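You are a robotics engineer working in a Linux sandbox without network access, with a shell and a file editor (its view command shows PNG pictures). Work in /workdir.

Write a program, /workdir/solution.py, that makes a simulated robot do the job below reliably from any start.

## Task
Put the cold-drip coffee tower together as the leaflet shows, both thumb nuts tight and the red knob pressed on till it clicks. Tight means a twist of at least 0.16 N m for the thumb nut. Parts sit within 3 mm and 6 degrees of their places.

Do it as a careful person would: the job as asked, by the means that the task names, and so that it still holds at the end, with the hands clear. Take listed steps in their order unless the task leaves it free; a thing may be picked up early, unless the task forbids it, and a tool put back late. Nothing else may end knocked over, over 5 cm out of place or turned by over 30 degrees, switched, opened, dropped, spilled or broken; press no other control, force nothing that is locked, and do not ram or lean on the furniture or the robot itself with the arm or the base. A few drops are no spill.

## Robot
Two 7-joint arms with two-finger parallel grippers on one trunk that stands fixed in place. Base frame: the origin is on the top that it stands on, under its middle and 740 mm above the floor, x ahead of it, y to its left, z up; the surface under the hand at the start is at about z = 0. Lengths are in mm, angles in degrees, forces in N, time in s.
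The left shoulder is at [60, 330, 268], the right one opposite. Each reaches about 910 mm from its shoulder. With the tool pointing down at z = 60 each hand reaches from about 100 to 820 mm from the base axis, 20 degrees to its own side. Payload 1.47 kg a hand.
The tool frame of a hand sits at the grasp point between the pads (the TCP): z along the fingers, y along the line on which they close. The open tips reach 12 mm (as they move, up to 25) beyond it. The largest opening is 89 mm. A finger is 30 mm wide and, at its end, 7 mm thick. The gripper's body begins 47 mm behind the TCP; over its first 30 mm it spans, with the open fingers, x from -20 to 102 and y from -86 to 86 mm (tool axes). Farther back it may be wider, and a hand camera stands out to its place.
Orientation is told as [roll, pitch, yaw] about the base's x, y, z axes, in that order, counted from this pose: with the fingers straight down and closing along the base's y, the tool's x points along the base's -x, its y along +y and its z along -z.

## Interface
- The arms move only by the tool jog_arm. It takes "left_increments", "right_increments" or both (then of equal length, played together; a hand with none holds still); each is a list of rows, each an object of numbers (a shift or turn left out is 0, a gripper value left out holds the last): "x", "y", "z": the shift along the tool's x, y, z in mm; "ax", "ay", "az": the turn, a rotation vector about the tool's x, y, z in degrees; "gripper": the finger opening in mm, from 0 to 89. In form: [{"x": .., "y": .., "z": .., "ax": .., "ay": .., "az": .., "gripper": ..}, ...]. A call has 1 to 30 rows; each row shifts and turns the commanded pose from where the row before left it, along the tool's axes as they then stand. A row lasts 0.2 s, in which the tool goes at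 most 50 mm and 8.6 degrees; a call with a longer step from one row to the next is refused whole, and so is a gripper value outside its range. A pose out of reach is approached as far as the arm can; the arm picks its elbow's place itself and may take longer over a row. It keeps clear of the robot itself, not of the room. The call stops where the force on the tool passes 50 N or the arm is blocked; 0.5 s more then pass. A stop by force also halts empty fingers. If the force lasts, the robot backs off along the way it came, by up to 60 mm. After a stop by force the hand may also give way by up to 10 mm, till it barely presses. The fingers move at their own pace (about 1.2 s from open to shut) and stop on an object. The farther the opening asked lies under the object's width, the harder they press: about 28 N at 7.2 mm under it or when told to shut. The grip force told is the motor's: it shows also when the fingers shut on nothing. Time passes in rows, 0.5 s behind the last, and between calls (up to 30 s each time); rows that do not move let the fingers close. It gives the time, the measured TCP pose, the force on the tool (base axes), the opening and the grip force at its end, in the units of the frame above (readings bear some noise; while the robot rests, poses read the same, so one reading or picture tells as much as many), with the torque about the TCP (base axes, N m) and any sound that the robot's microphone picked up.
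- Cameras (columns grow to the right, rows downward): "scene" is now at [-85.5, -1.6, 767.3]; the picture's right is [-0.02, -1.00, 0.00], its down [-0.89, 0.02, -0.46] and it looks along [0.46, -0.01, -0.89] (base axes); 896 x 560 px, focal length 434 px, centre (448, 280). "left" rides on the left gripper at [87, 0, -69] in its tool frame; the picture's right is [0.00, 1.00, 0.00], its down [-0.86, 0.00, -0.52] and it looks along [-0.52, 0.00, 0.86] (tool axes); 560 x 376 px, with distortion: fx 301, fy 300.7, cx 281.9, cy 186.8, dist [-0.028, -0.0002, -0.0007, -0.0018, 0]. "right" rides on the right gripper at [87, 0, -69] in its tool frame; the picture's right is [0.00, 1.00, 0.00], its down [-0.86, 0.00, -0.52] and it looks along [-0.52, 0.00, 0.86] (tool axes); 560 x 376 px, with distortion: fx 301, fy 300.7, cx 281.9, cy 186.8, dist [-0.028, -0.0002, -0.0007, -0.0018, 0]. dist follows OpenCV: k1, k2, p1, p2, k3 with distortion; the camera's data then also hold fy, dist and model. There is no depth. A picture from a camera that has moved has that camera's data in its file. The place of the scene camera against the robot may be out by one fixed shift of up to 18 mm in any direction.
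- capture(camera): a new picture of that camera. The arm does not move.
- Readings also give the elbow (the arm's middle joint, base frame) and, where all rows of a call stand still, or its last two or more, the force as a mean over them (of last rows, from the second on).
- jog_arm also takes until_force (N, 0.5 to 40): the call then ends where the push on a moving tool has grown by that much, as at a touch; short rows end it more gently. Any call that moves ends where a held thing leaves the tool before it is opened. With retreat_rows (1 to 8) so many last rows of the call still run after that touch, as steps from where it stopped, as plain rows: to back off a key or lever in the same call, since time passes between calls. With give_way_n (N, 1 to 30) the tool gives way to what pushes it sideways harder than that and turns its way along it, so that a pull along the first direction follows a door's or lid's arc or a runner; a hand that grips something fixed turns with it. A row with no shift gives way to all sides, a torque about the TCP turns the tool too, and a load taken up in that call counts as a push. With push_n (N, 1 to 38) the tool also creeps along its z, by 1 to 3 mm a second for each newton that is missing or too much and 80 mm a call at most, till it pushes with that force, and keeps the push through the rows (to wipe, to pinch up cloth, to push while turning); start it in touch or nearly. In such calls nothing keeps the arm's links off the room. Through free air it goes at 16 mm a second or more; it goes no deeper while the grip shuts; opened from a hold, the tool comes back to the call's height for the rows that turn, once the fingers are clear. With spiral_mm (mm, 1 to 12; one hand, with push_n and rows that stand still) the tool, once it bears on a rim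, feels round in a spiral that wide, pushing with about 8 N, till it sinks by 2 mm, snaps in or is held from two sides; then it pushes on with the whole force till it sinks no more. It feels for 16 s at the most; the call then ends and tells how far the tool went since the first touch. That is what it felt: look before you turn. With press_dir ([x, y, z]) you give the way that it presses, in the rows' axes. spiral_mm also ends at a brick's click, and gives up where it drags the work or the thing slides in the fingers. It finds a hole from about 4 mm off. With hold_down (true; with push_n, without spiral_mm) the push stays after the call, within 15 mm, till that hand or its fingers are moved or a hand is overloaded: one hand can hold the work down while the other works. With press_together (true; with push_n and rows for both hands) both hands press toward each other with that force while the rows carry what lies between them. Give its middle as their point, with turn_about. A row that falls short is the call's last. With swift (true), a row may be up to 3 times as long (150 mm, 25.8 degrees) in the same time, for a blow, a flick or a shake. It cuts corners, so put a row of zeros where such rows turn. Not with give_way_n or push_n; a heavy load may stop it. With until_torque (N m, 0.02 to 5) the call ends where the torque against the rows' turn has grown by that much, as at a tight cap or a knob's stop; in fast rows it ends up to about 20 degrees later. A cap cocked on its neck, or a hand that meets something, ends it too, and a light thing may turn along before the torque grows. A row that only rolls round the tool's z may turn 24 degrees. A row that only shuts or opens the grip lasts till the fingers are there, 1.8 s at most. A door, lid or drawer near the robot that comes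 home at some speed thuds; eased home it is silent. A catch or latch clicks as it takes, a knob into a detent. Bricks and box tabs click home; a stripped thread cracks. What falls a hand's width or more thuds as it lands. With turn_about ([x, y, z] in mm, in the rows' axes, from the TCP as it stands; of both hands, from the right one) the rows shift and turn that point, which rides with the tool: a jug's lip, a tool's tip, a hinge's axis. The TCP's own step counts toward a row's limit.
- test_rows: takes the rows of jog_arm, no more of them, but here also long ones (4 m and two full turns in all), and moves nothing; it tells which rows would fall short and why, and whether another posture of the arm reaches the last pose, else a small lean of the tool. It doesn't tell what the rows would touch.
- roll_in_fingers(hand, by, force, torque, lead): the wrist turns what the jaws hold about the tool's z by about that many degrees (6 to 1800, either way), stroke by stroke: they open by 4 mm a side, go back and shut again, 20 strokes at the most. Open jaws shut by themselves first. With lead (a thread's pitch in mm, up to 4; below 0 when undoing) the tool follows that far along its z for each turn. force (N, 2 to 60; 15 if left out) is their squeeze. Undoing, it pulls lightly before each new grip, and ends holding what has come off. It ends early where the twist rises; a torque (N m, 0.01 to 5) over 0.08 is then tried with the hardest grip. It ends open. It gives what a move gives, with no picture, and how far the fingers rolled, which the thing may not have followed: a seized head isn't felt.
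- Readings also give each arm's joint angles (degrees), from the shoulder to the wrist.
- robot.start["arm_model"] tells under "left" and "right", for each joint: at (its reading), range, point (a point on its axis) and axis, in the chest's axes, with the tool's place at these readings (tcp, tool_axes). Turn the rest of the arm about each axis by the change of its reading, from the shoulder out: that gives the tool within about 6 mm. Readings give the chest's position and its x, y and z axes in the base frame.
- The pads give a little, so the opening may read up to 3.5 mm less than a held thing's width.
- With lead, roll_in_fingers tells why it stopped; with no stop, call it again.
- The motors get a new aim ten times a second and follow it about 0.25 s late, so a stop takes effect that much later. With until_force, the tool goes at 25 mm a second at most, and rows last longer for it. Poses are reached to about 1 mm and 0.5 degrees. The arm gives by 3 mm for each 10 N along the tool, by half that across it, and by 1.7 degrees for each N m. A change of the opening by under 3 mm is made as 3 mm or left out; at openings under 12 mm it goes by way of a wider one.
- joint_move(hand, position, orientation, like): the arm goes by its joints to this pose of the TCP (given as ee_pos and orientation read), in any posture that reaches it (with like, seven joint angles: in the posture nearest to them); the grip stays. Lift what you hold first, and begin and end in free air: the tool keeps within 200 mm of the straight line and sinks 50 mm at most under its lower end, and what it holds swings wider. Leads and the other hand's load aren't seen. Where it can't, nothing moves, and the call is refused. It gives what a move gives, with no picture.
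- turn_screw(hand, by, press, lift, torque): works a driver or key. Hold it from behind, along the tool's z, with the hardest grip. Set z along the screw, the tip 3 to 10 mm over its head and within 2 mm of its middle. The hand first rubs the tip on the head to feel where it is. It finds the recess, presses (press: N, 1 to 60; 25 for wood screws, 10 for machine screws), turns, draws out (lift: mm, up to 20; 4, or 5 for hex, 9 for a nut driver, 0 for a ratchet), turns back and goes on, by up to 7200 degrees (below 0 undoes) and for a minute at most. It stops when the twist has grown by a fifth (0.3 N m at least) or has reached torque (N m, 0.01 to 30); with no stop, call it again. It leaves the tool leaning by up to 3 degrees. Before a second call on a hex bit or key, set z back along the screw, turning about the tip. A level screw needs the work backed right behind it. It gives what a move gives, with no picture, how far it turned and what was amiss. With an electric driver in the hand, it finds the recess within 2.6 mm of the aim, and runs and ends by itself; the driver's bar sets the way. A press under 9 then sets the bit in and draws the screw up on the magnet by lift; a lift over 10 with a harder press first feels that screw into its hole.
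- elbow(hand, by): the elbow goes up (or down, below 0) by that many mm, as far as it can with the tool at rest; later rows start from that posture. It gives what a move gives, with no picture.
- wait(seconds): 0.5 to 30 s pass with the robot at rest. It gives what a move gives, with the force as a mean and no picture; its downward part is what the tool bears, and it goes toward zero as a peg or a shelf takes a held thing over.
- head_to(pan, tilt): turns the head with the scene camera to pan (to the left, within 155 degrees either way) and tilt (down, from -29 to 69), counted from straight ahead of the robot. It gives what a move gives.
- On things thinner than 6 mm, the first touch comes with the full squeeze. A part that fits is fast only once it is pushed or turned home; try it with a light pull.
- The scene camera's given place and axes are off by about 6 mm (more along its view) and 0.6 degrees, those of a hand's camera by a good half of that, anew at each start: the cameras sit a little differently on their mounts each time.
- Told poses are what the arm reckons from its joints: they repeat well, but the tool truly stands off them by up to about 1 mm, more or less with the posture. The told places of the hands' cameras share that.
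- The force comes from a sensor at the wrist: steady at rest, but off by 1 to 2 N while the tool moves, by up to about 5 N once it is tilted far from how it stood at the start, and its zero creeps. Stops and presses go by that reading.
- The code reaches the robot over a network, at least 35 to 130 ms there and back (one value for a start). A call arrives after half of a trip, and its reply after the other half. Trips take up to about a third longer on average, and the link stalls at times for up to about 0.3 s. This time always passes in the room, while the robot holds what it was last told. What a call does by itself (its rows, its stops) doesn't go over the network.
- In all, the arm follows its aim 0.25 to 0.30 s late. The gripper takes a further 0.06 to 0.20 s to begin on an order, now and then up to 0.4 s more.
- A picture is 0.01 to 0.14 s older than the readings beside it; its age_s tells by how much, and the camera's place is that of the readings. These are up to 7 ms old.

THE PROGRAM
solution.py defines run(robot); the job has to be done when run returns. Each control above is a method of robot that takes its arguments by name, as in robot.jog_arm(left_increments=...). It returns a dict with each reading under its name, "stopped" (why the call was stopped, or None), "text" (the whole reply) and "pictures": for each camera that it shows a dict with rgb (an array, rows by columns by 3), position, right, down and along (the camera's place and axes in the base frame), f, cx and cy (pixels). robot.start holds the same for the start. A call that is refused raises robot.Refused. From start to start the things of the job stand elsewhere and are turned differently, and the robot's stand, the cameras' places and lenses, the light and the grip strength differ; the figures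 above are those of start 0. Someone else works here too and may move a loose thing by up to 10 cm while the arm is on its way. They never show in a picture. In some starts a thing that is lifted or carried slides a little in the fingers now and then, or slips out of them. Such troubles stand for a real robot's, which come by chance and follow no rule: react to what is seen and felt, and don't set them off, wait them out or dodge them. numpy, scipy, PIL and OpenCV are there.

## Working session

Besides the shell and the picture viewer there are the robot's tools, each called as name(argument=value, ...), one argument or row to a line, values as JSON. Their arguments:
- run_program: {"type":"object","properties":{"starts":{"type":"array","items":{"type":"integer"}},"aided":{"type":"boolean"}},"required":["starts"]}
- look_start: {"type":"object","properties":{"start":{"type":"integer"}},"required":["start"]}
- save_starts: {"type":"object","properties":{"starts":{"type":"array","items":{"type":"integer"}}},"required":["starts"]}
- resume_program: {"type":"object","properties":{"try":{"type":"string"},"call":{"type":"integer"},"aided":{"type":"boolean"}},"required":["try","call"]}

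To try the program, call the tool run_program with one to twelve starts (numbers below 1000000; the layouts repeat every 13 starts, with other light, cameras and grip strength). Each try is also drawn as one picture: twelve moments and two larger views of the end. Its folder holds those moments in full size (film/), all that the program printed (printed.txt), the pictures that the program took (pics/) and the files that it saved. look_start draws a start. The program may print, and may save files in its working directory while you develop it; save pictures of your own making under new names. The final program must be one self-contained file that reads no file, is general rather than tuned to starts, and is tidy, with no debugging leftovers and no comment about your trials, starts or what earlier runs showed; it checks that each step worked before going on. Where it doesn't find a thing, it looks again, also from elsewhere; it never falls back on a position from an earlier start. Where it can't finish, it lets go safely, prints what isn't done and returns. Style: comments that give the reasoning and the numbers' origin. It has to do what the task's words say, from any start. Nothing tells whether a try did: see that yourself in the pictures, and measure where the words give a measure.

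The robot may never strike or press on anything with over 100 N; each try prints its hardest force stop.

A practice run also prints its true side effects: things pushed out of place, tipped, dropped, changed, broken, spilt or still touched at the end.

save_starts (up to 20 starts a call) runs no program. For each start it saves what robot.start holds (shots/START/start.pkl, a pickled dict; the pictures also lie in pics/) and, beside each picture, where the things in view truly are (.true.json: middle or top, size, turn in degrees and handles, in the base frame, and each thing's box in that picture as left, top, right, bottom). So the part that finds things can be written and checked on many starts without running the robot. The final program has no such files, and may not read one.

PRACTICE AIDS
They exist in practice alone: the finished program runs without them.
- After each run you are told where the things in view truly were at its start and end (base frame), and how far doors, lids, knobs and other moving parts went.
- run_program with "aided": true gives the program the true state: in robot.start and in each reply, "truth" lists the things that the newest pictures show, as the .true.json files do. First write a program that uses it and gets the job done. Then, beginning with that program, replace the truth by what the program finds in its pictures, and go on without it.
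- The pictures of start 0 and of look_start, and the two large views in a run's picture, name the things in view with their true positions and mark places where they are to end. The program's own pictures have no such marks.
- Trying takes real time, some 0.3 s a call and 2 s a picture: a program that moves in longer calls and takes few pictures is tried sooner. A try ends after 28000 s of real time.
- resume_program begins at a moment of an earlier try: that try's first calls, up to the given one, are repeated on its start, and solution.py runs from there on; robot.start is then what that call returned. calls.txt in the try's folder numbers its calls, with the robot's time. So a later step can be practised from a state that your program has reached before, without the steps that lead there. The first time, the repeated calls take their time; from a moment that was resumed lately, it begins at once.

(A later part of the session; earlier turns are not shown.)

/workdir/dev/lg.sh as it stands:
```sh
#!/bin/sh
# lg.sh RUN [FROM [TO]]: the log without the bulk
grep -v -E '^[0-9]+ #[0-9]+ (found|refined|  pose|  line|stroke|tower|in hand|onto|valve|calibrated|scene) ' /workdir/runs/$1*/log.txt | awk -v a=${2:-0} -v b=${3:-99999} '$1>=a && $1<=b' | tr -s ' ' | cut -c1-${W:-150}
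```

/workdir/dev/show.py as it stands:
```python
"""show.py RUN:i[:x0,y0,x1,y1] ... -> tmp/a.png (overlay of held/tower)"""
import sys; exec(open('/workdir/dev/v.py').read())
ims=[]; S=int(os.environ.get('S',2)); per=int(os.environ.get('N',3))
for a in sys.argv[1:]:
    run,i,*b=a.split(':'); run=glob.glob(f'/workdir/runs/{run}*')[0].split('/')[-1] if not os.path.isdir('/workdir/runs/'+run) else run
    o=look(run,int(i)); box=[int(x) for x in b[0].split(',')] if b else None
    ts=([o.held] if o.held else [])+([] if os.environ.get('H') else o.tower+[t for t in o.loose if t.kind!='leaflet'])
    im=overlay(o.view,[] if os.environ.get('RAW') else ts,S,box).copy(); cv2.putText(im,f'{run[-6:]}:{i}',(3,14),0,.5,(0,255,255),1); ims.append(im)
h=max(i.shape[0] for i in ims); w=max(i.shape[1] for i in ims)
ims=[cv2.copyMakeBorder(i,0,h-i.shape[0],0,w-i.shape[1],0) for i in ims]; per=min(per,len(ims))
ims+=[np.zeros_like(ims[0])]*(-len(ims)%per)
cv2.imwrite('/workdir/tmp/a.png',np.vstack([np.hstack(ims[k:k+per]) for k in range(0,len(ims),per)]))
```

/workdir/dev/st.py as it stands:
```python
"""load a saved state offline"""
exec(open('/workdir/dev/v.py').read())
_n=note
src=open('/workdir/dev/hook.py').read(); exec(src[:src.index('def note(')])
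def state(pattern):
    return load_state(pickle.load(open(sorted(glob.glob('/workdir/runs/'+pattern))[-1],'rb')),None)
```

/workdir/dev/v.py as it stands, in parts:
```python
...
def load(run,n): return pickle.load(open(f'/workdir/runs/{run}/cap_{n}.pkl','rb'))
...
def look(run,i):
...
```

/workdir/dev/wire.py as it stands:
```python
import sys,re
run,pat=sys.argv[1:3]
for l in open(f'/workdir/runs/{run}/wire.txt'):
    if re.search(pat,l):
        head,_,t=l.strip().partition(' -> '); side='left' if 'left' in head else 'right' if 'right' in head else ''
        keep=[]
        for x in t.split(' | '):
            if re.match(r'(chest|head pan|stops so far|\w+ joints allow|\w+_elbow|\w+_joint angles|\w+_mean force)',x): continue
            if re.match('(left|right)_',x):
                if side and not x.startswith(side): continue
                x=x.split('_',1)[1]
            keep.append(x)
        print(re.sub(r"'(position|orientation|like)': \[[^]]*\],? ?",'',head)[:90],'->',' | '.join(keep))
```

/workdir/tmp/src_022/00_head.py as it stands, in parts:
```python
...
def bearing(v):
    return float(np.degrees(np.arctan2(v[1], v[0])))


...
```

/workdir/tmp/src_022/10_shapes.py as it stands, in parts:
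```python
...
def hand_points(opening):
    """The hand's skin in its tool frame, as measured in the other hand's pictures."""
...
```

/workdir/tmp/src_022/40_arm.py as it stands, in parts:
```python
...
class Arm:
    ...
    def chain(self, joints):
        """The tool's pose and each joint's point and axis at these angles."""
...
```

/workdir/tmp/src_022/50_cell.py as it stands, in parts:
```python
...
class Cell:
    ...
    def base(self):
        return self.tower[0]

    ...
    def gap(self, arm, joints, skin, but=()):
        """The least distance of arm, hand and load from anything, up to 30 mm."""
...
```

```bash
cd /workdir; awk '$1>=130' runs/022_start225/log.txt | grep -v -E "pose|found|refined|line" | tr -s ' ' | cut -c1-130 | head -90
```

```text
207 #31 STEP 0 0
207 #31 plan carafe left [ 0. 0. 45. 20. 65.] 9.17 True
215 #33 hover 0.65 [297.84 415.95 -0.07] 0.00
229 #33 TROUBLE the fingers didn't close on the carafe []
229 #33 STEP 0 1
268 #41 plan carafe left [-15. 0. 45. 20. 65.] 8.83 False
284 #43 hover 0.63 [228.92 391.45 0.1 ] 0.00
296 #44 held 0.52 [12.77 0.14 73.93] -14.71 44.40
302 #44 rest [ 370. -300. 0.] [-14.71 0. 45. 30. 65. ] 7.55 -14.71
315 #45 in hand [0.56 0.44 0.36 0.44] [ 0.23 -0.12 0.06] [-0.02 -0.22 -0. ]
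326 #45 down True -0.22 [ 375.6 -296.9 74.5] [-0.2 0.1 1.3]
327 #45 put down [ 369.91 -300.06 -0.21] 0.14
330 #45 STEP 0 1
330 #45 plan carafe right [ 0. 0. 45. 10. 65.] 9.41 True
344 #47 hover 0.61 [ 370.39 -299.65 -0.14] -150.13
357 #48 held 0.54 [-0.57 0.01 76.11] 0.22 44.40
364 #48 place [ 0. 0. 45. 30. 57.] 2.92
374 #49 in hand [0.67 0.53 0.44 0.51] [ 0.06 -0.03 -0.05] [-0.04 -0.05 -0. ]
374 #49 tower 0.14 [208.97 84.92 -0.01] 175.56
389 #51 in hand [0.69 0.57 0.39 0.55] [ 0.01 -0.12 0.03] [-0.08 -0.05 -0. ]
389 #51 tower 0.15 [207.73 82.42 -0.01] 175.08
401 #52 down True 6.97 [208.2 81.8 99.1] [ 0.3 -0.6 0.9]
405 #52 eased 6.88 [209.6 82.4 99. ] [0.6 0.1 9. ]
406 #53 in hand [0.6 0.45 0.41 0.56] [ 0.54 -0.02 0.11] [-0.05 -0.37 -0. ]
413 #53 down True 6.78 [209.8 82.4 98.8] [-0.1 -1. 0.5]
432 #53 down True 6.28 [209.6 80.1 98.3] [ 0.1 -1.4 0.9]
434 #54 in hand [0.66 0.41 0.4 0.57] [ 0.39 -0.03 0.4 ] [-0. -0.41 -0. ]
434 #54 tower 0.11 [206.55 79.92 0.1 ] 172.72
447 #55 down True 6.67 [207.7 81.8 98.3] [ 0. -1.1 0.7]
452 #55 eased 6.47 [208.9 81.6 98.1] [0.3 1.5 8. ]
453 #56 in hand [0.59 0.4 0.36 0.55] [0.33 0.01 0.23] [-0.04 -0.31 -0. ]
459 #56 down True 6.70 [209.4 81.6 98.1] [-0.4 -1.1 1.1]
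478 #56 down True 6.70 [209.8 81.9 98.1] [ 0.7 -0.7 0.6]
480 #57 in hand [0.62 0.41 0.38 0.56] [ 0.22 -0.01 0.11] [-0.02 -0.41 -0. ]
480 #57 tower 0.13 [206.74 79.99 0.09] 172.89
491 #58 down True 7.01 [207.2 81. 98.3] [ 0.8 -0.6 0.7]
496 #58 eased 6.82 [207.9 81. 98.1] [-0.8 -1.2 10.4]
497 #59 in hand [0.6 0.42 0.36 0.54] [0.35 0.02 0.06] [ 0.02 -0.34 -0. ]
503 #59 down True 6.78 [208. 80.1 98. ] [-0.5 -0.2 0.9]
521 #59 down True 6.47 [213.7 82.8 97.7] [-0.7 -0.2 0.9]
530 #60 tower 0.12 [208.18 82.94 0. ] 174.65
530 #61 check 0.34 [-8.12 -5.32 17.23] 2.13
530 #61 TROUBLE the carafe doesn't seem to sit right []
530 #61 STEP 0 2
596 #68 located carafe [216.98 86.13 48.21] 5 0.5397803 [217.01 86.13 52.89] 10.87
656 #75 plan carafe right [-15. 0. 45. 200. 65.] 4.95 False
694 #78 held 0.55 [11.99 -0.61 76.48] -14.40 44.40
704 #78 rest [ 370. -300. 0.] [-14.4 0. 45. 10. 65. ] 9.44 -14.40
715 #79 in hand [0.64 0.51 0.41 0.47] [ 0.09 -0.03 0.03] [ 0.02 -0.07 0. ]
726 #79 down True -0.12 [ 377.8 -298.2 77.2] [-0.1 0.1 0.4]
728 #79 put down [ 370.16 -298.8 0.18] 0.68
731 #79 STEP 0 2
731 #79 plan carafe right [ 0. 0. 45. 10. 65.] 9.41 True
735 #81 hover 0.59 [ 371.28 -299.23 -0.09] -169.82
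748 #82 held 0.56 [-0.67 0.09 75.53] 0.40 44.40
756 #82 place [ 0. 0. 45. 30. 57.] 2.92
765 #83 in hand [0.67 0.55 0.42 0.52] [ 0.07 -0.06 -0.09] [-0.05 -0.05 -0. ]
765 #83 tower 0.25 [208.34 87. -0.01] 175.55
780 #85 in hand [0.69 0.57 0.4 0.55] [ 0.02 -0.08 0.03] [-0.06 -0.05 -0. ]
780 #85 tower 0.14 [205.84 80.72 0.04] 173.49
791 #86 down True 7.11 [207.9 81.5 98.7] [ 0. -0.9 1. ]
796 #86 eased 6.61 [209.4 82.5 98.2] [ 1.3 -0.6 9.1]
797 #87 in hand [0.57 0.4 0.36 0.56] [ 0.5 -0.02 0.15] [-0.01 -0.15 -0. ]
803 #87 down True 6.46 [210.5 82.5 97.9] [-0.5 -0.5 0.8]
822 #87 down True 5.76 [214.7 84. 97.2] [-0.6 -0.2 0.5]
824 #88 in hand [0.49 0.29 0.33 0.51] [5.55 0.01 2.71] [ 0.01 -6.9 0. ]
824 #88 tower 0.10 [205.04 80.48 0.05] 173.31
837 #89 down True 9.45 [206.8 79.7 98.4] [ 0.4 -0.5 0.2]
842 #89 eased 9.35 [209.7 81. 98.2] [ 1.8 -0.1 7.6]
843 #90 in hand [0.59 0.49 0.35 0.51] [0.64 0.16 0.13] [ 0.11 -0.31 0. ]
848 #90 down True 9.46 [209.7 80.2 98.2] [1.8 0.6 0.6]
863 #90 down True 9.61 [218.9 79.5 98.3] [-0.2 -0.1 1.3]
865 #91 in hand [0.5 0.43 0.38 0.43] [0.13 0.11 0.04] [ 0.15 -0.14 0. ]
865 #91 tower 0.10 [206.59 81.41 0. ] 175.06
879 #92 down True 10.23 [207.1 80.6 99. ] [ 0. -0.9 0.6]
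884 #92 eased 9.73 [208. 81.9 98.5] [0.3 0.5 7.8]
885 #93 in hand [0.61 0.5 0.34 0.52] [ 0.04 -0.06 0.05] [-0.05 -0.41 -0. ]
891 #93 down True 9.38 [207.9 80.6 98.1] [-0.8 0. 0.8]
910 #93 down True 9.58 [213.1 84.7 98.3] [-1.1 -1.2 2.2]
912 #94 in hand [0.67 0.56 0.42 0.52] [-0.13 0.03 -0.04] [ 0.02 -0.11 -0. ]
912 #94 tower 0.14 [207.94 83.18 -0. ] 176.18
925 #95 down True 9.76 [206.8 79.3 98.5] [ 3.1 -1.2 0.5]
930 #95 eased 9.11 [209.5 80. 97.8] [-0.1 -1.3 10.8]
931 #96 in hand [0.64 0.55 0.36 0.51] [ 0.59 -0.03 0.05] [-0.01 -0.44 -0. ]
937 #96 down True 9.18 [210.1 79. 97.8] [ 1.6 -0.8 1.2]
955 #96 down True 8.95 [208.5 84.5 97.6] [ 2.8 -1. 2.1]
960 #96 TROUBLE the carafe doesn't go into its seat []
960 #96 STEP 0 3
960 #96 rest [ 370. -300. 0.] [ 8.97 0. 45. 10. 65. ] 9.39 8.97
968 #97 in hand [0.64 0.51 0.34 0.49] [-0.27 0.04 -0.08] [-0. -0.11 -0. ]
```

```bash
cd /workdir; sh dev/lg.sh 022_start227 130 300; for r in 225 227; do grep -n "stopped\|STOP" runs/022_start$r/wire.txt | grep -v "until_force\|until_torque" | cut -c1-60; done; python3 dev/wire.py 022_start227 "t: (1[4-9][0-9])\." | cut -c1-330 | grep -v "^capture\|^wait"
```

```text
149 #23 TROUBLE the right hand was stopped on its way []
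149 #23 STEP 0 1
188 #31 plan carafe right [ 0. 0. 45. 60. 65.] 9.64 True
208 #33 hover 0.56 [145.86 110.64 -0.5 ] 0.00
219 #34 held 0.55 [-0.76 0.01 76.52] 0.33 44.10
225 #34 place [ 0. 0. 45. 60. 57.] 3.77
258 #36 down True 3.59 [321.5 -56.7 96. ] [ 0.2 -0.4 0.5]
263 #36 eased -0.41 [320.8 -57.4 92. ] [-0.5 1.2 8.9]
272 #37 check 0.60 [-0.98 1.45 16.14] 0.80
272 #37 STEP 1 0
272 #37 plan funnel right [ 0. 0. 48. 70. 68.] 9.62 True
284 #39 hover 0.85 [177.58 -5.45 -0.11] 0.00
294 #40 held 0.76 [-0.64 0.01 31.01] -0.07 48.00
297 #40 place [ 0. 0. 48. 60. 60.] 4.55
493:jog_arm {'left_increments': 3} -> t: 1081.0 | left_ee_po
496:jog_arm {'left_increments': 4} -> t: 1084.9 | left_ee_po
518:jog_arm {'push_n': 7, 'press_dir': [-0.10279253678724684
530:jog_arm {'push_n': 7, 'press_dir': [-0.09410831331851433
88:joint_move {'hand': 'right', 'position': [146.59845798621
joint_move {'hand': 'right', } -> t: 144.9 | ee_pos: [412.2, -375.0, 435.1] | orientation: [-0.3, 0.2, 166.6] | force: [0.4, -0.2, 1.0] | wrist_torque: [0.03, 0.06, 0.0] | grip_width: 88.8 | gripper_force: 0.2
joint_move {'hand': 'right', } -> t: 147.3 | ee_pos: [409.4, -78.6, 300.9] | orientation: [-0.1, 0.2, -157.0] | force: [0.2, 0.1, 0.3] | wrist_torque: [-0.02, 0.04, 0.0] | grip_width: 88.8 | gripper_force: 0.0
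joint_move {'hand': 'right', } -> t: 148.7 | ee_pos: [294.7, 50.9, 225.1] | orientation: [0.6, -0.6, -137.5] | force: [1.2, -0.1, 0.4] | wrist_torque: [-0.01, 0.13, -0.01] | grip_width: 88.8 | gripper_force: 0.0 | stopped (right hand): the force on the tool passed its limit at 62 N (the readings are from after the stop); the com
jog_arm {'right_increments': 3} -> t: 150.9 | ee_pos: [293.7, 50.7, 274.8] | orientation: [0.3, -0.5, -137.5] | force: [0.4, 0.0, 0.2] | wrist_torque: [-0.01, 0.06, 0.0] | grip_width: 88.8 | gripper_force: 0.1
joint_move {'hand': 'right', } -> t: 153.2 | ee_pos: [431.6, -176.0, 377.1] | orientation: [0.5, -0.2, -168.0] | force: [0.5, 0.0, 0.2] | wrist_torque: [0.0, 0.07, 0.0] | grip_width: 88.8 | gripper_force: 0.1
joint_move {'hand': 'right', } -> t: 154.7 | ee_pos: [378.7, -407.4, 468.0] | orientation: [0.0, -0.3, 160.8] | force: [0.8, 0.1, 0.0] | wrist_torque: [-0.02, 0.13, 0.0] | grip_width: 88.8 | gripper_force: 0.1
joint_move {'hand': 'right', } -> t: 157.0 | ee_pos: [208.7, -506.6, 539.8] | orientation: [0.0, 0.1, 129.9] | force: [0.8, 0.1, 0.2] | wrist_torque: [-0.03, 0.11, 0.0] | grip_width: 88.8 | gripper_force: 0.0
joint_move {'hand': 'left', } -> t: 162.6 | ee_pos: [325.3, 385.4, 477.8] | orientation: [0.1, 0.1, -146.5] | force: [0.2, 0.0, 0.4] | wrist_torque: [-0.01, 0.02, -0.01] | grip_width: 88.8 | gripper_force: 0.1
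joint_move {'hand': 'left', } -> t: 164.2 | ee_pos: [325.5, 196.4, 406.4] | orientation: [-0.1, 0.2, -163.1] | force: [0.1, -0.3, 0.4] | wrist_torque: [0.04, 0.01, 0.0] | grip_width: 88.8 | gripper_force: 0.1
joint_move {'hand': 'left', } -> t: 165.9 | ee_pos: [189.8, 50.8, 329.9] | orientation: [0.0, 0.1, -179.8] | force: [-0.1, 0.2, 0.3] | wrist_torque: [-0.02, -0.04, 0.0] | grip_width: 88.8 | gripper_force: 0.1
joint_move {'hand': 'left', } -> t: 169.8 | ee_pos: [520.2, 218.9, 420.4] | orientation: [0.0, 0.0, 179.8] | force: [0.3, -0.2, 0.3] | wrist_torque: [0.03, 0.04, 0.0] | grip_width: 88.8 | gripper_force: 0.1
joint_move {'hand': 'left', } -> t: 172.6 | ee_pos: [398.5, 443.9, 495.9] | orientation: [0.7, -0.1, -155.1] | force: [-0.1, 0.4, 0.7] | wrist_torque: [-0.04, -0.03, 0.0] | grip_width: 88.8 | gripper_force: 0.1
joint_move {'hand': 'left', } -> t: 174.9 | ee_pos: [208.6, 505.8, 539.8] | orientation: [-0.2, 0.0, -130.1] | force: [-0.2, -0.3, 0.3] | wrist_torque: [0.04, -0.02, 0.0] | grip_width: 88.8 | gripper_force: 0.2
joint_move {'hand': 'right', } -> t: 177.4 | ee_pos: [325.9, -385.1, 477.3] | orientation: [0.1, 0.3, 146.4] | force: [0.2, 0.1, 0.1] | wrist_torque: [-0.02, 0.02, -0.01] | grip_width: 88.8 | gripper_force: 0.1
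joint_move {'hand': 'right', } -> t: 179.1 | ee_pos: [326.0, -196.3, 406.0] | orientation: [-0.1, 0.1, 163.3] | force: [0.5, 0.1, 0.2] | wrist_torque: [-0.01, 0.08, 0.01] | grip_width: 88.8 | gripper_force: 0.0
joint_move {'hand': 'right', } -> t: 180.7 | ee_pos: [189.2, -50.1, 329.2] | orientation: [0.2, 0.3, 179.8] | force: [0.2, 0.1, 0.6] | wrist_torque: [-0.01, 0.04, 0.0] | grip_width: 88.8 | gripper_force: 0.0
joint_move {'hand': 'right', } -> t: 183.8 | ee_pos: [521.1, -221.6, 419.7] | orientation: [-0.1, -0.1, 180.0] | force: [0.7, -0.6, 0.5] | wrist_torque: [0.07, 0.09, -0.01] | grip_width: 88.8 | gripper_force: 0.1
joint_move {'hand': 'right', } -> t: 186.5 | ee_pos: [398.2, -444.0, 497.0] | orientation: [-0.8, 0.1, 155.1] | force: [-0.1, -0.3, 0.7] | wrist_torque: [0.03, 0.01, 0.0] | grip_width: 88.8 | gripper_force: 0.1
joint_move {'hand': 'right', } -> t: 188.2 | ee_pos: [207.2, -506.4, 539.8] | orientation: [0.1, -0.1, 129.9] | force: [0.3, -0.1, 0.8] | wrist_torque: [0.0, 0.05, 0.0] | grip_width: 88.8 | gripper_force: 0.1
joint_move {'hand': 'right', } -> t: 198.9 | ee_pos: [395.0, -371.8, 446.4] | orientation: [0.0, -0.1, 166.8] | force: [0.0, 0.2, 0.7] | wrist_torque: [-0.03, 0.01, 0.0] | grip_width: 88.8 | gripper_force: 0.0
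```

```bash
cd /workdir; grep -E "calibrated|scene|found base" runs/022_start225/log.txt | tr -s ' ' | cut -c1-170; cat > tmp/a.py <<'EOF'
exec(open('/workdir/dev/v.py').read())
last=None
for i in range(0,140):
    try: d=pickle.load(open(f'/workdir/runs/022_start225/look_{i:03d}.pkl','rb'))
    except: break
    s=[(t['centre'],t['yaw']) for t in d['truth'] or [] if t['name']=='tower base']
    m=(d['tower'][0][1].round(0).tolist(),round(bearing(d['tower'][0][2][:,0]))) if d['tower'] else None
    if s and (s,m)!=last: print(i,round(d['state']['t']),s,m); last=(s,m)
EOF
python3 tmp/a.py; S=1 N=3 python3 dev/show.py 022_start225:{5,7,9,11,13,15,49,51,54}; sed -n 86,88p runs/022_start227/wire.txt | grep -o "^joint_move {[^}]*}\|right_joint angles: [^|]*\|stopped.*" | cut -c1-420 | sed -E 's/(\.[0-9])[0-9]+/\1/g'
```

```text
15 #3 found base 0.41 [187.5 92.5 0. ] 80.00
54 #9 calibrated left [-2.37 0.96 -1.59 -0.17 0.2 -0.14 0.06] 0.75 [219.28 86. 0. ] 174.48
89 #15 calibrated right [ 1.19 2.06 1.93 -0.06 0.03 0.07 0.12] 0.80 [219.88 85.56 0. ] 174.42
89 #16 scene 0.31 [ 3.17 2.65 0.42 -0.84 0.77 -0.07 0.02]
0 12 [([220.0, 86.0, 109.0], -6.0)] None
4 32 [([220.0, 86.0, 109.0], -6.0)] ([188.0, 92.0, 0.0], 80)
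10 64 [([220.0, 86.0, 109.0], -6.0)] ([219.0, 86.0, 0.0], 174)
16 89 [([220.0, 86.0, 109.0], -6.0)] ([220.0, 86.0, 0.0], 174)
35 233 [([220.0, 86.0, 109.0], -6.0)] ([207.0, 81.0, 0.0], 175)
57 480 [([220.0, 86.0, 109.0], -5.0)] ([207.0, 81.0, 0.0], 175)
60 525 [([219.0, 87.0, 109.0], -5.0)] ([207.0, 81.0, 0.0], 175)
90 843 [([213.0, 93.0, 109.0], 0.0)] ([207.0, 81.0, 0.0], 175)
91 865 [([214.0, 92.0, 109.0], -1.0)] ([207.0, 81.0, 0.0], 175)
93 885 [([213.0, 92.0, 109.0], -1.0)] ([207.0, 81.0, 0.0], 175)
96 931 [([211.0, 93.0, 109.0], 0.0)] ([207.0, 81.0, 0.0], 175)
99 984 [([211.0, 93.0, 109.0], 0.0)] ([198.0, 89.0, 0.0], -179)
113 1097 [([210.0, 94.0, 109.0], 1.0)] ([198.0, 89.0, 0.0], -179)
116 1140 [([208.0, 94.0, 109.0], 1.0)] ([198.0, 89.0, 0.0], -179)
117 1160 [([206.0, 92.0, 109.0], -1.0)] ([198.0, 89.0, 0.0], -179)
120 1196 [([203.0, 89.0, 109.0], -3.0)] ([198.0, 89.0, 0.0], -179)
121 1212 [([203.0, 89.0, 109.0], -3.0)] ([203.0, 90.0, 0.0], 177)
122 1221 [([203.0, 89.0, 109.0], -3.0)] ([191.0, 85.0, 0.0], 177)
joint_move {'hand': 'right', 'position': [413.0, -374.3, 434.4], 'orientation': [-0.2, -0.0, 166.5], 'like': [-7.7, -19.8, 0.3, 102.6, 0.3, 97.1, 6.0]}
right_joint angles: [-7.4, -20.2, -0.1, 102.9, 0.3, 97.1, 6.0] 
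joint_move {'hand': 'right', 'position': [408.9, -78.0, 300.2], 'orientation': [-0.1, -0.0, -156.7], 'like': [35.5, -9.4, 0.1, 115.2, 0.2, 74.1, 12.3]}
right_joint angles: [33.4, -9.6, 2.2, 115.3, 0.4, 74.1, 12.4] 
joint_move {'hand': 'right', 'position': [146.5, 110.7, 159.1], 'orientation': [-0.1, -0.0, -119.9], 'like': [78.8, 1.0, -2.5e-06, 127.7, 0.1, 51.1, 18.7]}
right_joint angles: [55.8, -3.4, 2.7, 121.1, -0.3, 63.0, 16.1] 
stopped (right hand): the force on the tool passed its limit at 62 N (the readings are from after the stop); the commanded pose is now the measured one
```

View /workdir/tmp/a.png

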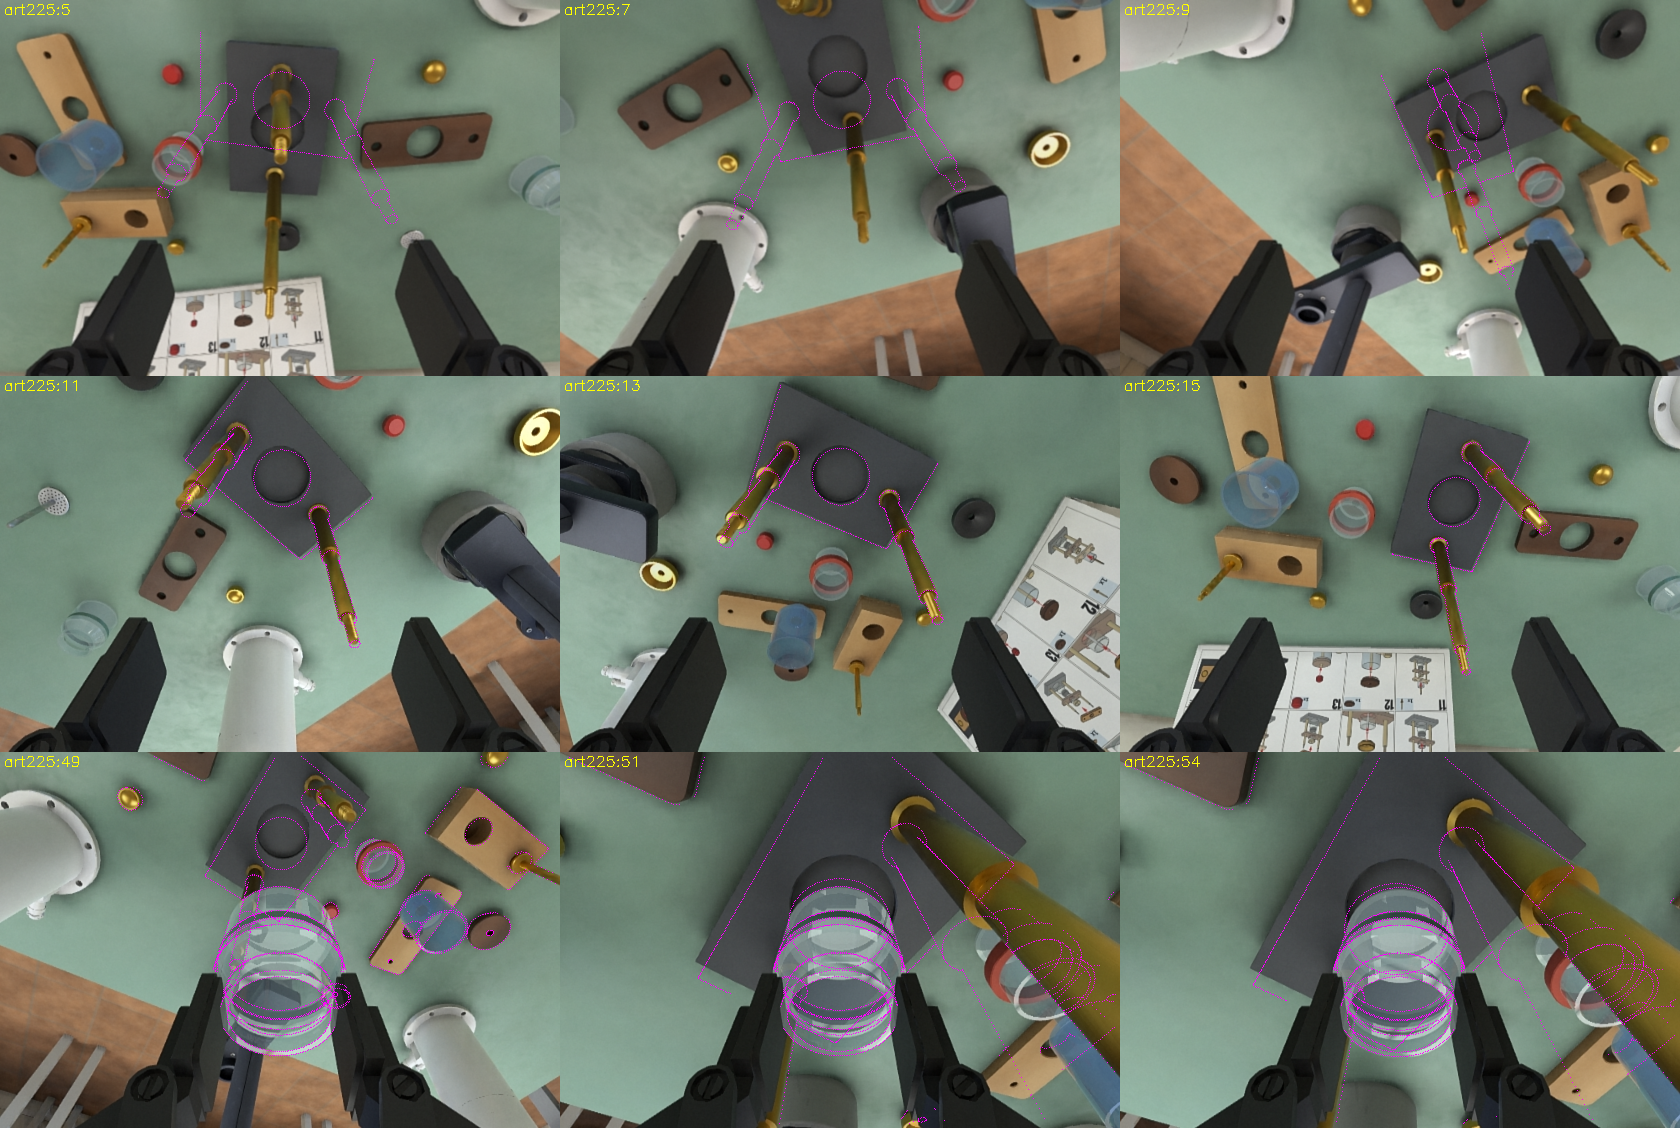

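```bash
cd /workdir; cat > tmp/a.py <<'EOF'
exec(open('/workdir/dev/v.py').read())
ims=[]
for i in (0,34):
    o=look('022_start225',i); print(o.side); ims.append(cv2.resize(o.view.rgb[200:420,250:560,::-1],None,fx=3,fy=3,interpolation=cv2.INTER_CUBIC))
cv2.imwrite('/workdir/tmp/a.png',np.hstack(ims))
EOF
python3 tmp/a.py; grep -h " scene " runs/0[12]*/log.txt | awk '{print $4}' | sort | tr '\n' ' '; echo; grep -h "found base" runs/02*/log.txt | awk '{print $5}' | sort | tr '\n' ' '
cat > tmp/b.py <<'EOF'
exec(open('/workdir/dev/st.py').read())
j=state('022_start227/state_00_*'); a=j.arms[1]
q0=np.array([33.4, -9.6, 2.2, 115.3, 0.4, 74.1, 12.4]); q1=np.array([78.8, 1.0, 0, 127.7, 0.1, 51.1, 18.7]); sk=hand_points(89)
print(j.base.p,j.base.yaw)
for s in np.linspace(0,1,11):
    q=q0+(q1-q0)*s; print(s.round(1),q,a.chain(q)[0],round(j.gap(a,q,sk),1))
q=np.array([55.8, -3.4, 2.7, 121.1, -0.3, 63.0, 16.1]); print(a.chain(q)[0],j.gap(a,q,sk))
EOF
python3 tmp/b.py
```

```text
scene
scene
0.31 0.70 0.75 0.76 0.77 0.78 0.78 0.78 0.79 0.81 0.81 0.81 0.82 0.82 0.82 0.82 0.82 0.82 0.83 0.83 0.83 0.83 0.83 0.83 0.83 0.84 0.84 0.84 0.84 0.84 0.85 0.85 0.85 0.86 0.86 0.86 0.87 0.87 0.88 0.90 
0.41 0.42 0.42 0.45 0.45 0.46 0.48 0.48 0.49 0.50 0.51 0.51 0.53 0.54 0.54 0.55 0.56 0.56 0.56 0.57 [321.9  -58.22   0.  ] 90.34744355001312
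0.0 [ 33.4  -9.6   2.2 115.3   0.4  74.1  12.4] [409.03 -78.33 301.06] 30.0
0.1 [ 37.94  -8.54   1.98 116.54   0.37  71.8   13.03] [392.66 -50.01 286.91] 30.0
0.2 [ 42.48  -7.48   1.76 117.78   0.34  69.5   13.66] [373.56 -23.12 272.71] 30.0
0.3 [ 47.02  -6.42   1.54 119.02   0.31  67.2   14.29] [351.89   2.07 258.48] 30.0
0.4 [ 51.56  -5.36   1.32 120.26   0.28  64.9   14.92] [327.84  25.28 244.24] 29.8
0.5 [ 56.1   -4.3    1.1  121.5    0.25  62.6   15.55] [301.62  46.28 230.02] 0.9
0.6 [ 60.64  -3.24   0.88 122.74   0.22  60.3   16.18] [273.48  64.85 215.83] 17.5
0.7 [ 65.18  -2.18   0.66 123.98   0.19  58.    16.81] [243.68  80.81 201.71] 30.0
0.8 [ 69.72  -1.12   0.44 125.22   0.16  55.7   17.44] [212.49  94.   187.67] 30.0
0.9 [ 74.26  -0.06   0.22 126.46   0.13  53.4   18.07] [180.21 104.31 173.73] 18.8
1.0 [ 78.8   1.    0.  127.7   0.1  51.1  18.7] [147.15 111.63 159.92] 4.3
[294.59  50.69 225.34] 0.8298460602783151
```

View /workdir/tmp/a.png

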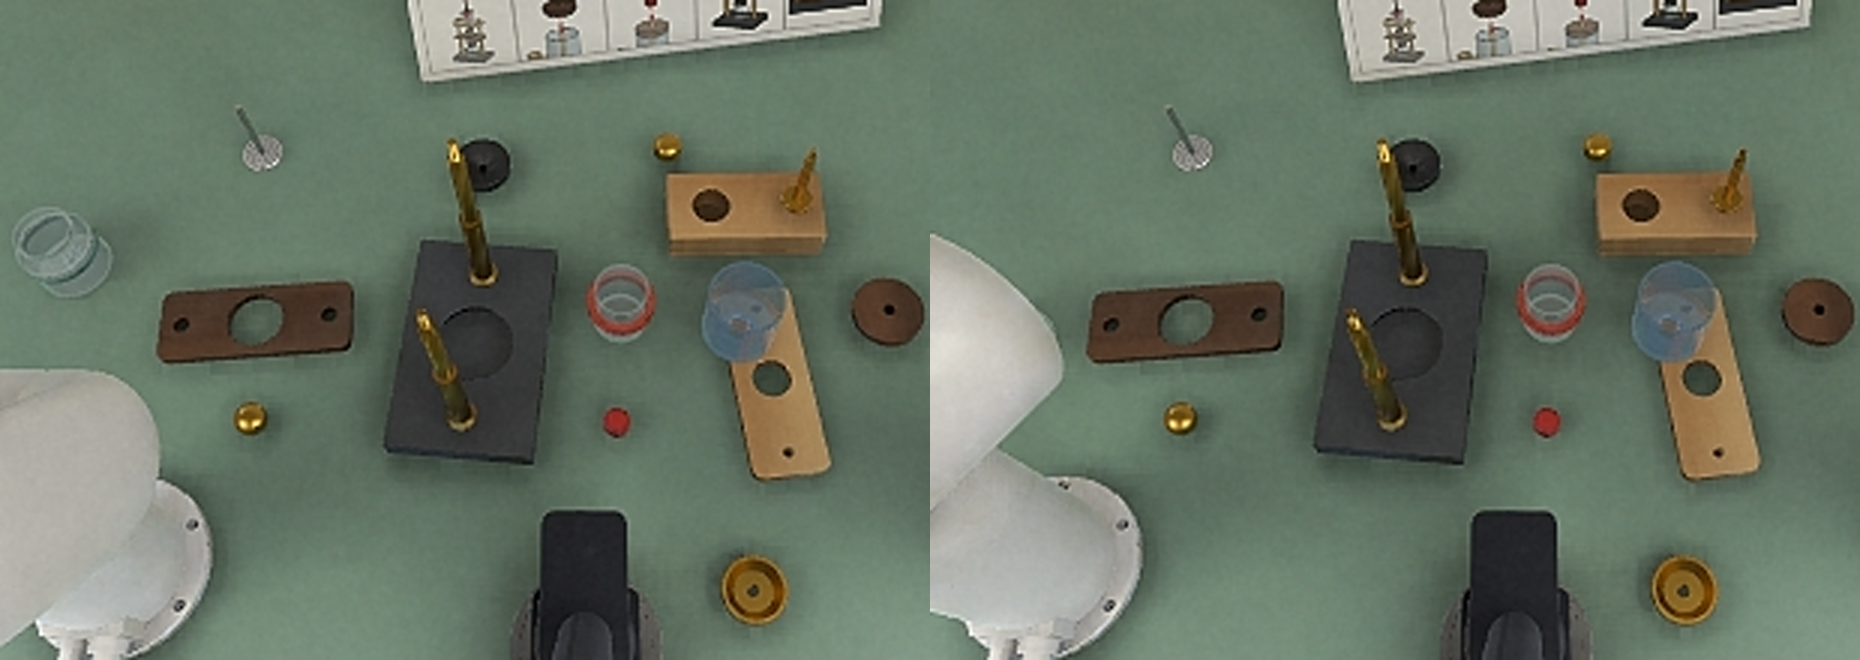

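```bash
cd /workdir; ls; wc -l src/*.py; cat build.sh; cat dev/strip.py
```

```text
__pycache__
build.sh
dev
pics
runs
shots
solution.py
src
start0
tmp
    84 src/00_head.py
   200 src/10_shapes.py
   287 src/20_view.py
    93 src/30_search.py
   152 src/35_locate.py
   229 src/40_arm.py
   133 src/50_cell.py
   186 src/60_survey.py
   214 src/70_plan.py
   174 src/75_handle.py
   247 src/80_build.py
   183 src/90_job.py
  2182 total
#!/bin/sh
# sh build.sh [dev [STATE.pkl|- [EXTRA.py]]]
cd /workdir
if [ "$1" = dev ]; then cat src/*.py dev/hook.py > solution.py
  if [ -n "$2" ] && [ "$2" != - ]; then echo "RESUME='$(base64 -w0 $2)'" >> solution.py; fi
  if [ -n "$3" ]; then cat $3 >> solution.py; fi
else cat src/*.py | python3 dev/strip.py > solution.py; fi
python3 -m py_compile solution.py
"""stdin -> stdout without the practice notes; complains about what is left unused"""
import ast,sys
src=sys.stdin.read(); lines=src.split('\n')
drop={k for n in ast.walk(ast.parse(src)) if isinstance(n,ast.Expr) and isinstance(n.value,ast.Call) and getattr(n.value.func,'id','')=='note' for k in range(n.lineno-1,n.end_lineno)}
src='\n'.join(l for k,l in enumerate(lines) if k not in drop)
for a,b in [('        touched = arm.shift(','        arm.shift('),('            before = onto.p\n',''),
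            ('found, = fit([(self.base, np.zeros(6))]','fit([(self.base, np.zeros(6))]'),
            ('found, = fit([(part, spread + (0 if part.is_round else 1,))], [self.look(arm)]','fit([(part, spread + (0 if part.is_round else 1,))], [self.look(arm)]')]:
    if a not in src: print('strip: no',a,file=sys.stderr)
    src=src.replace(a,b)
tree=ast.parse(src)
for f in ast.walk(tree):
    if isinstance(f,ast.FunctionDef):
        names=[n for n in ast.walk(f) if isinstance(n,ast.Name)]
        for v in ({n.id for n in names if isinstance(n.ctx,ast.Store)}|{a.arg for a in f.args.args})-{n.id for n in names if isinstance(n.ctx,ast.Load)}-{'_','self'}:
            print('unused',f.name,v,file=sys.stderr)
used={n.id for n in ast.walk(tree) if isinstance(n,ast.Name) and isinstance(n.ctx,ast.Load)}|{n.attr for n in ast.walk(tree) if isinstance(n,ast.Attribute) and isinstance(n.ctx,ast.Load)}
for f in ast.walk(tree):
    if isinstance(f,(ast.FunctionDef,ast.ClassDef)) and f.name not in used and not f.name.startswith('__') and f.name!='run': print('never called',f.name,file=sys.stderr)
    if isinstance(f,ast.Attribute) and isinstance(f.ctx,ast.Store) and f.attr not in used: print('never read',f.attr,file=sys.stderr)
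sys.stdout.write(src)
```

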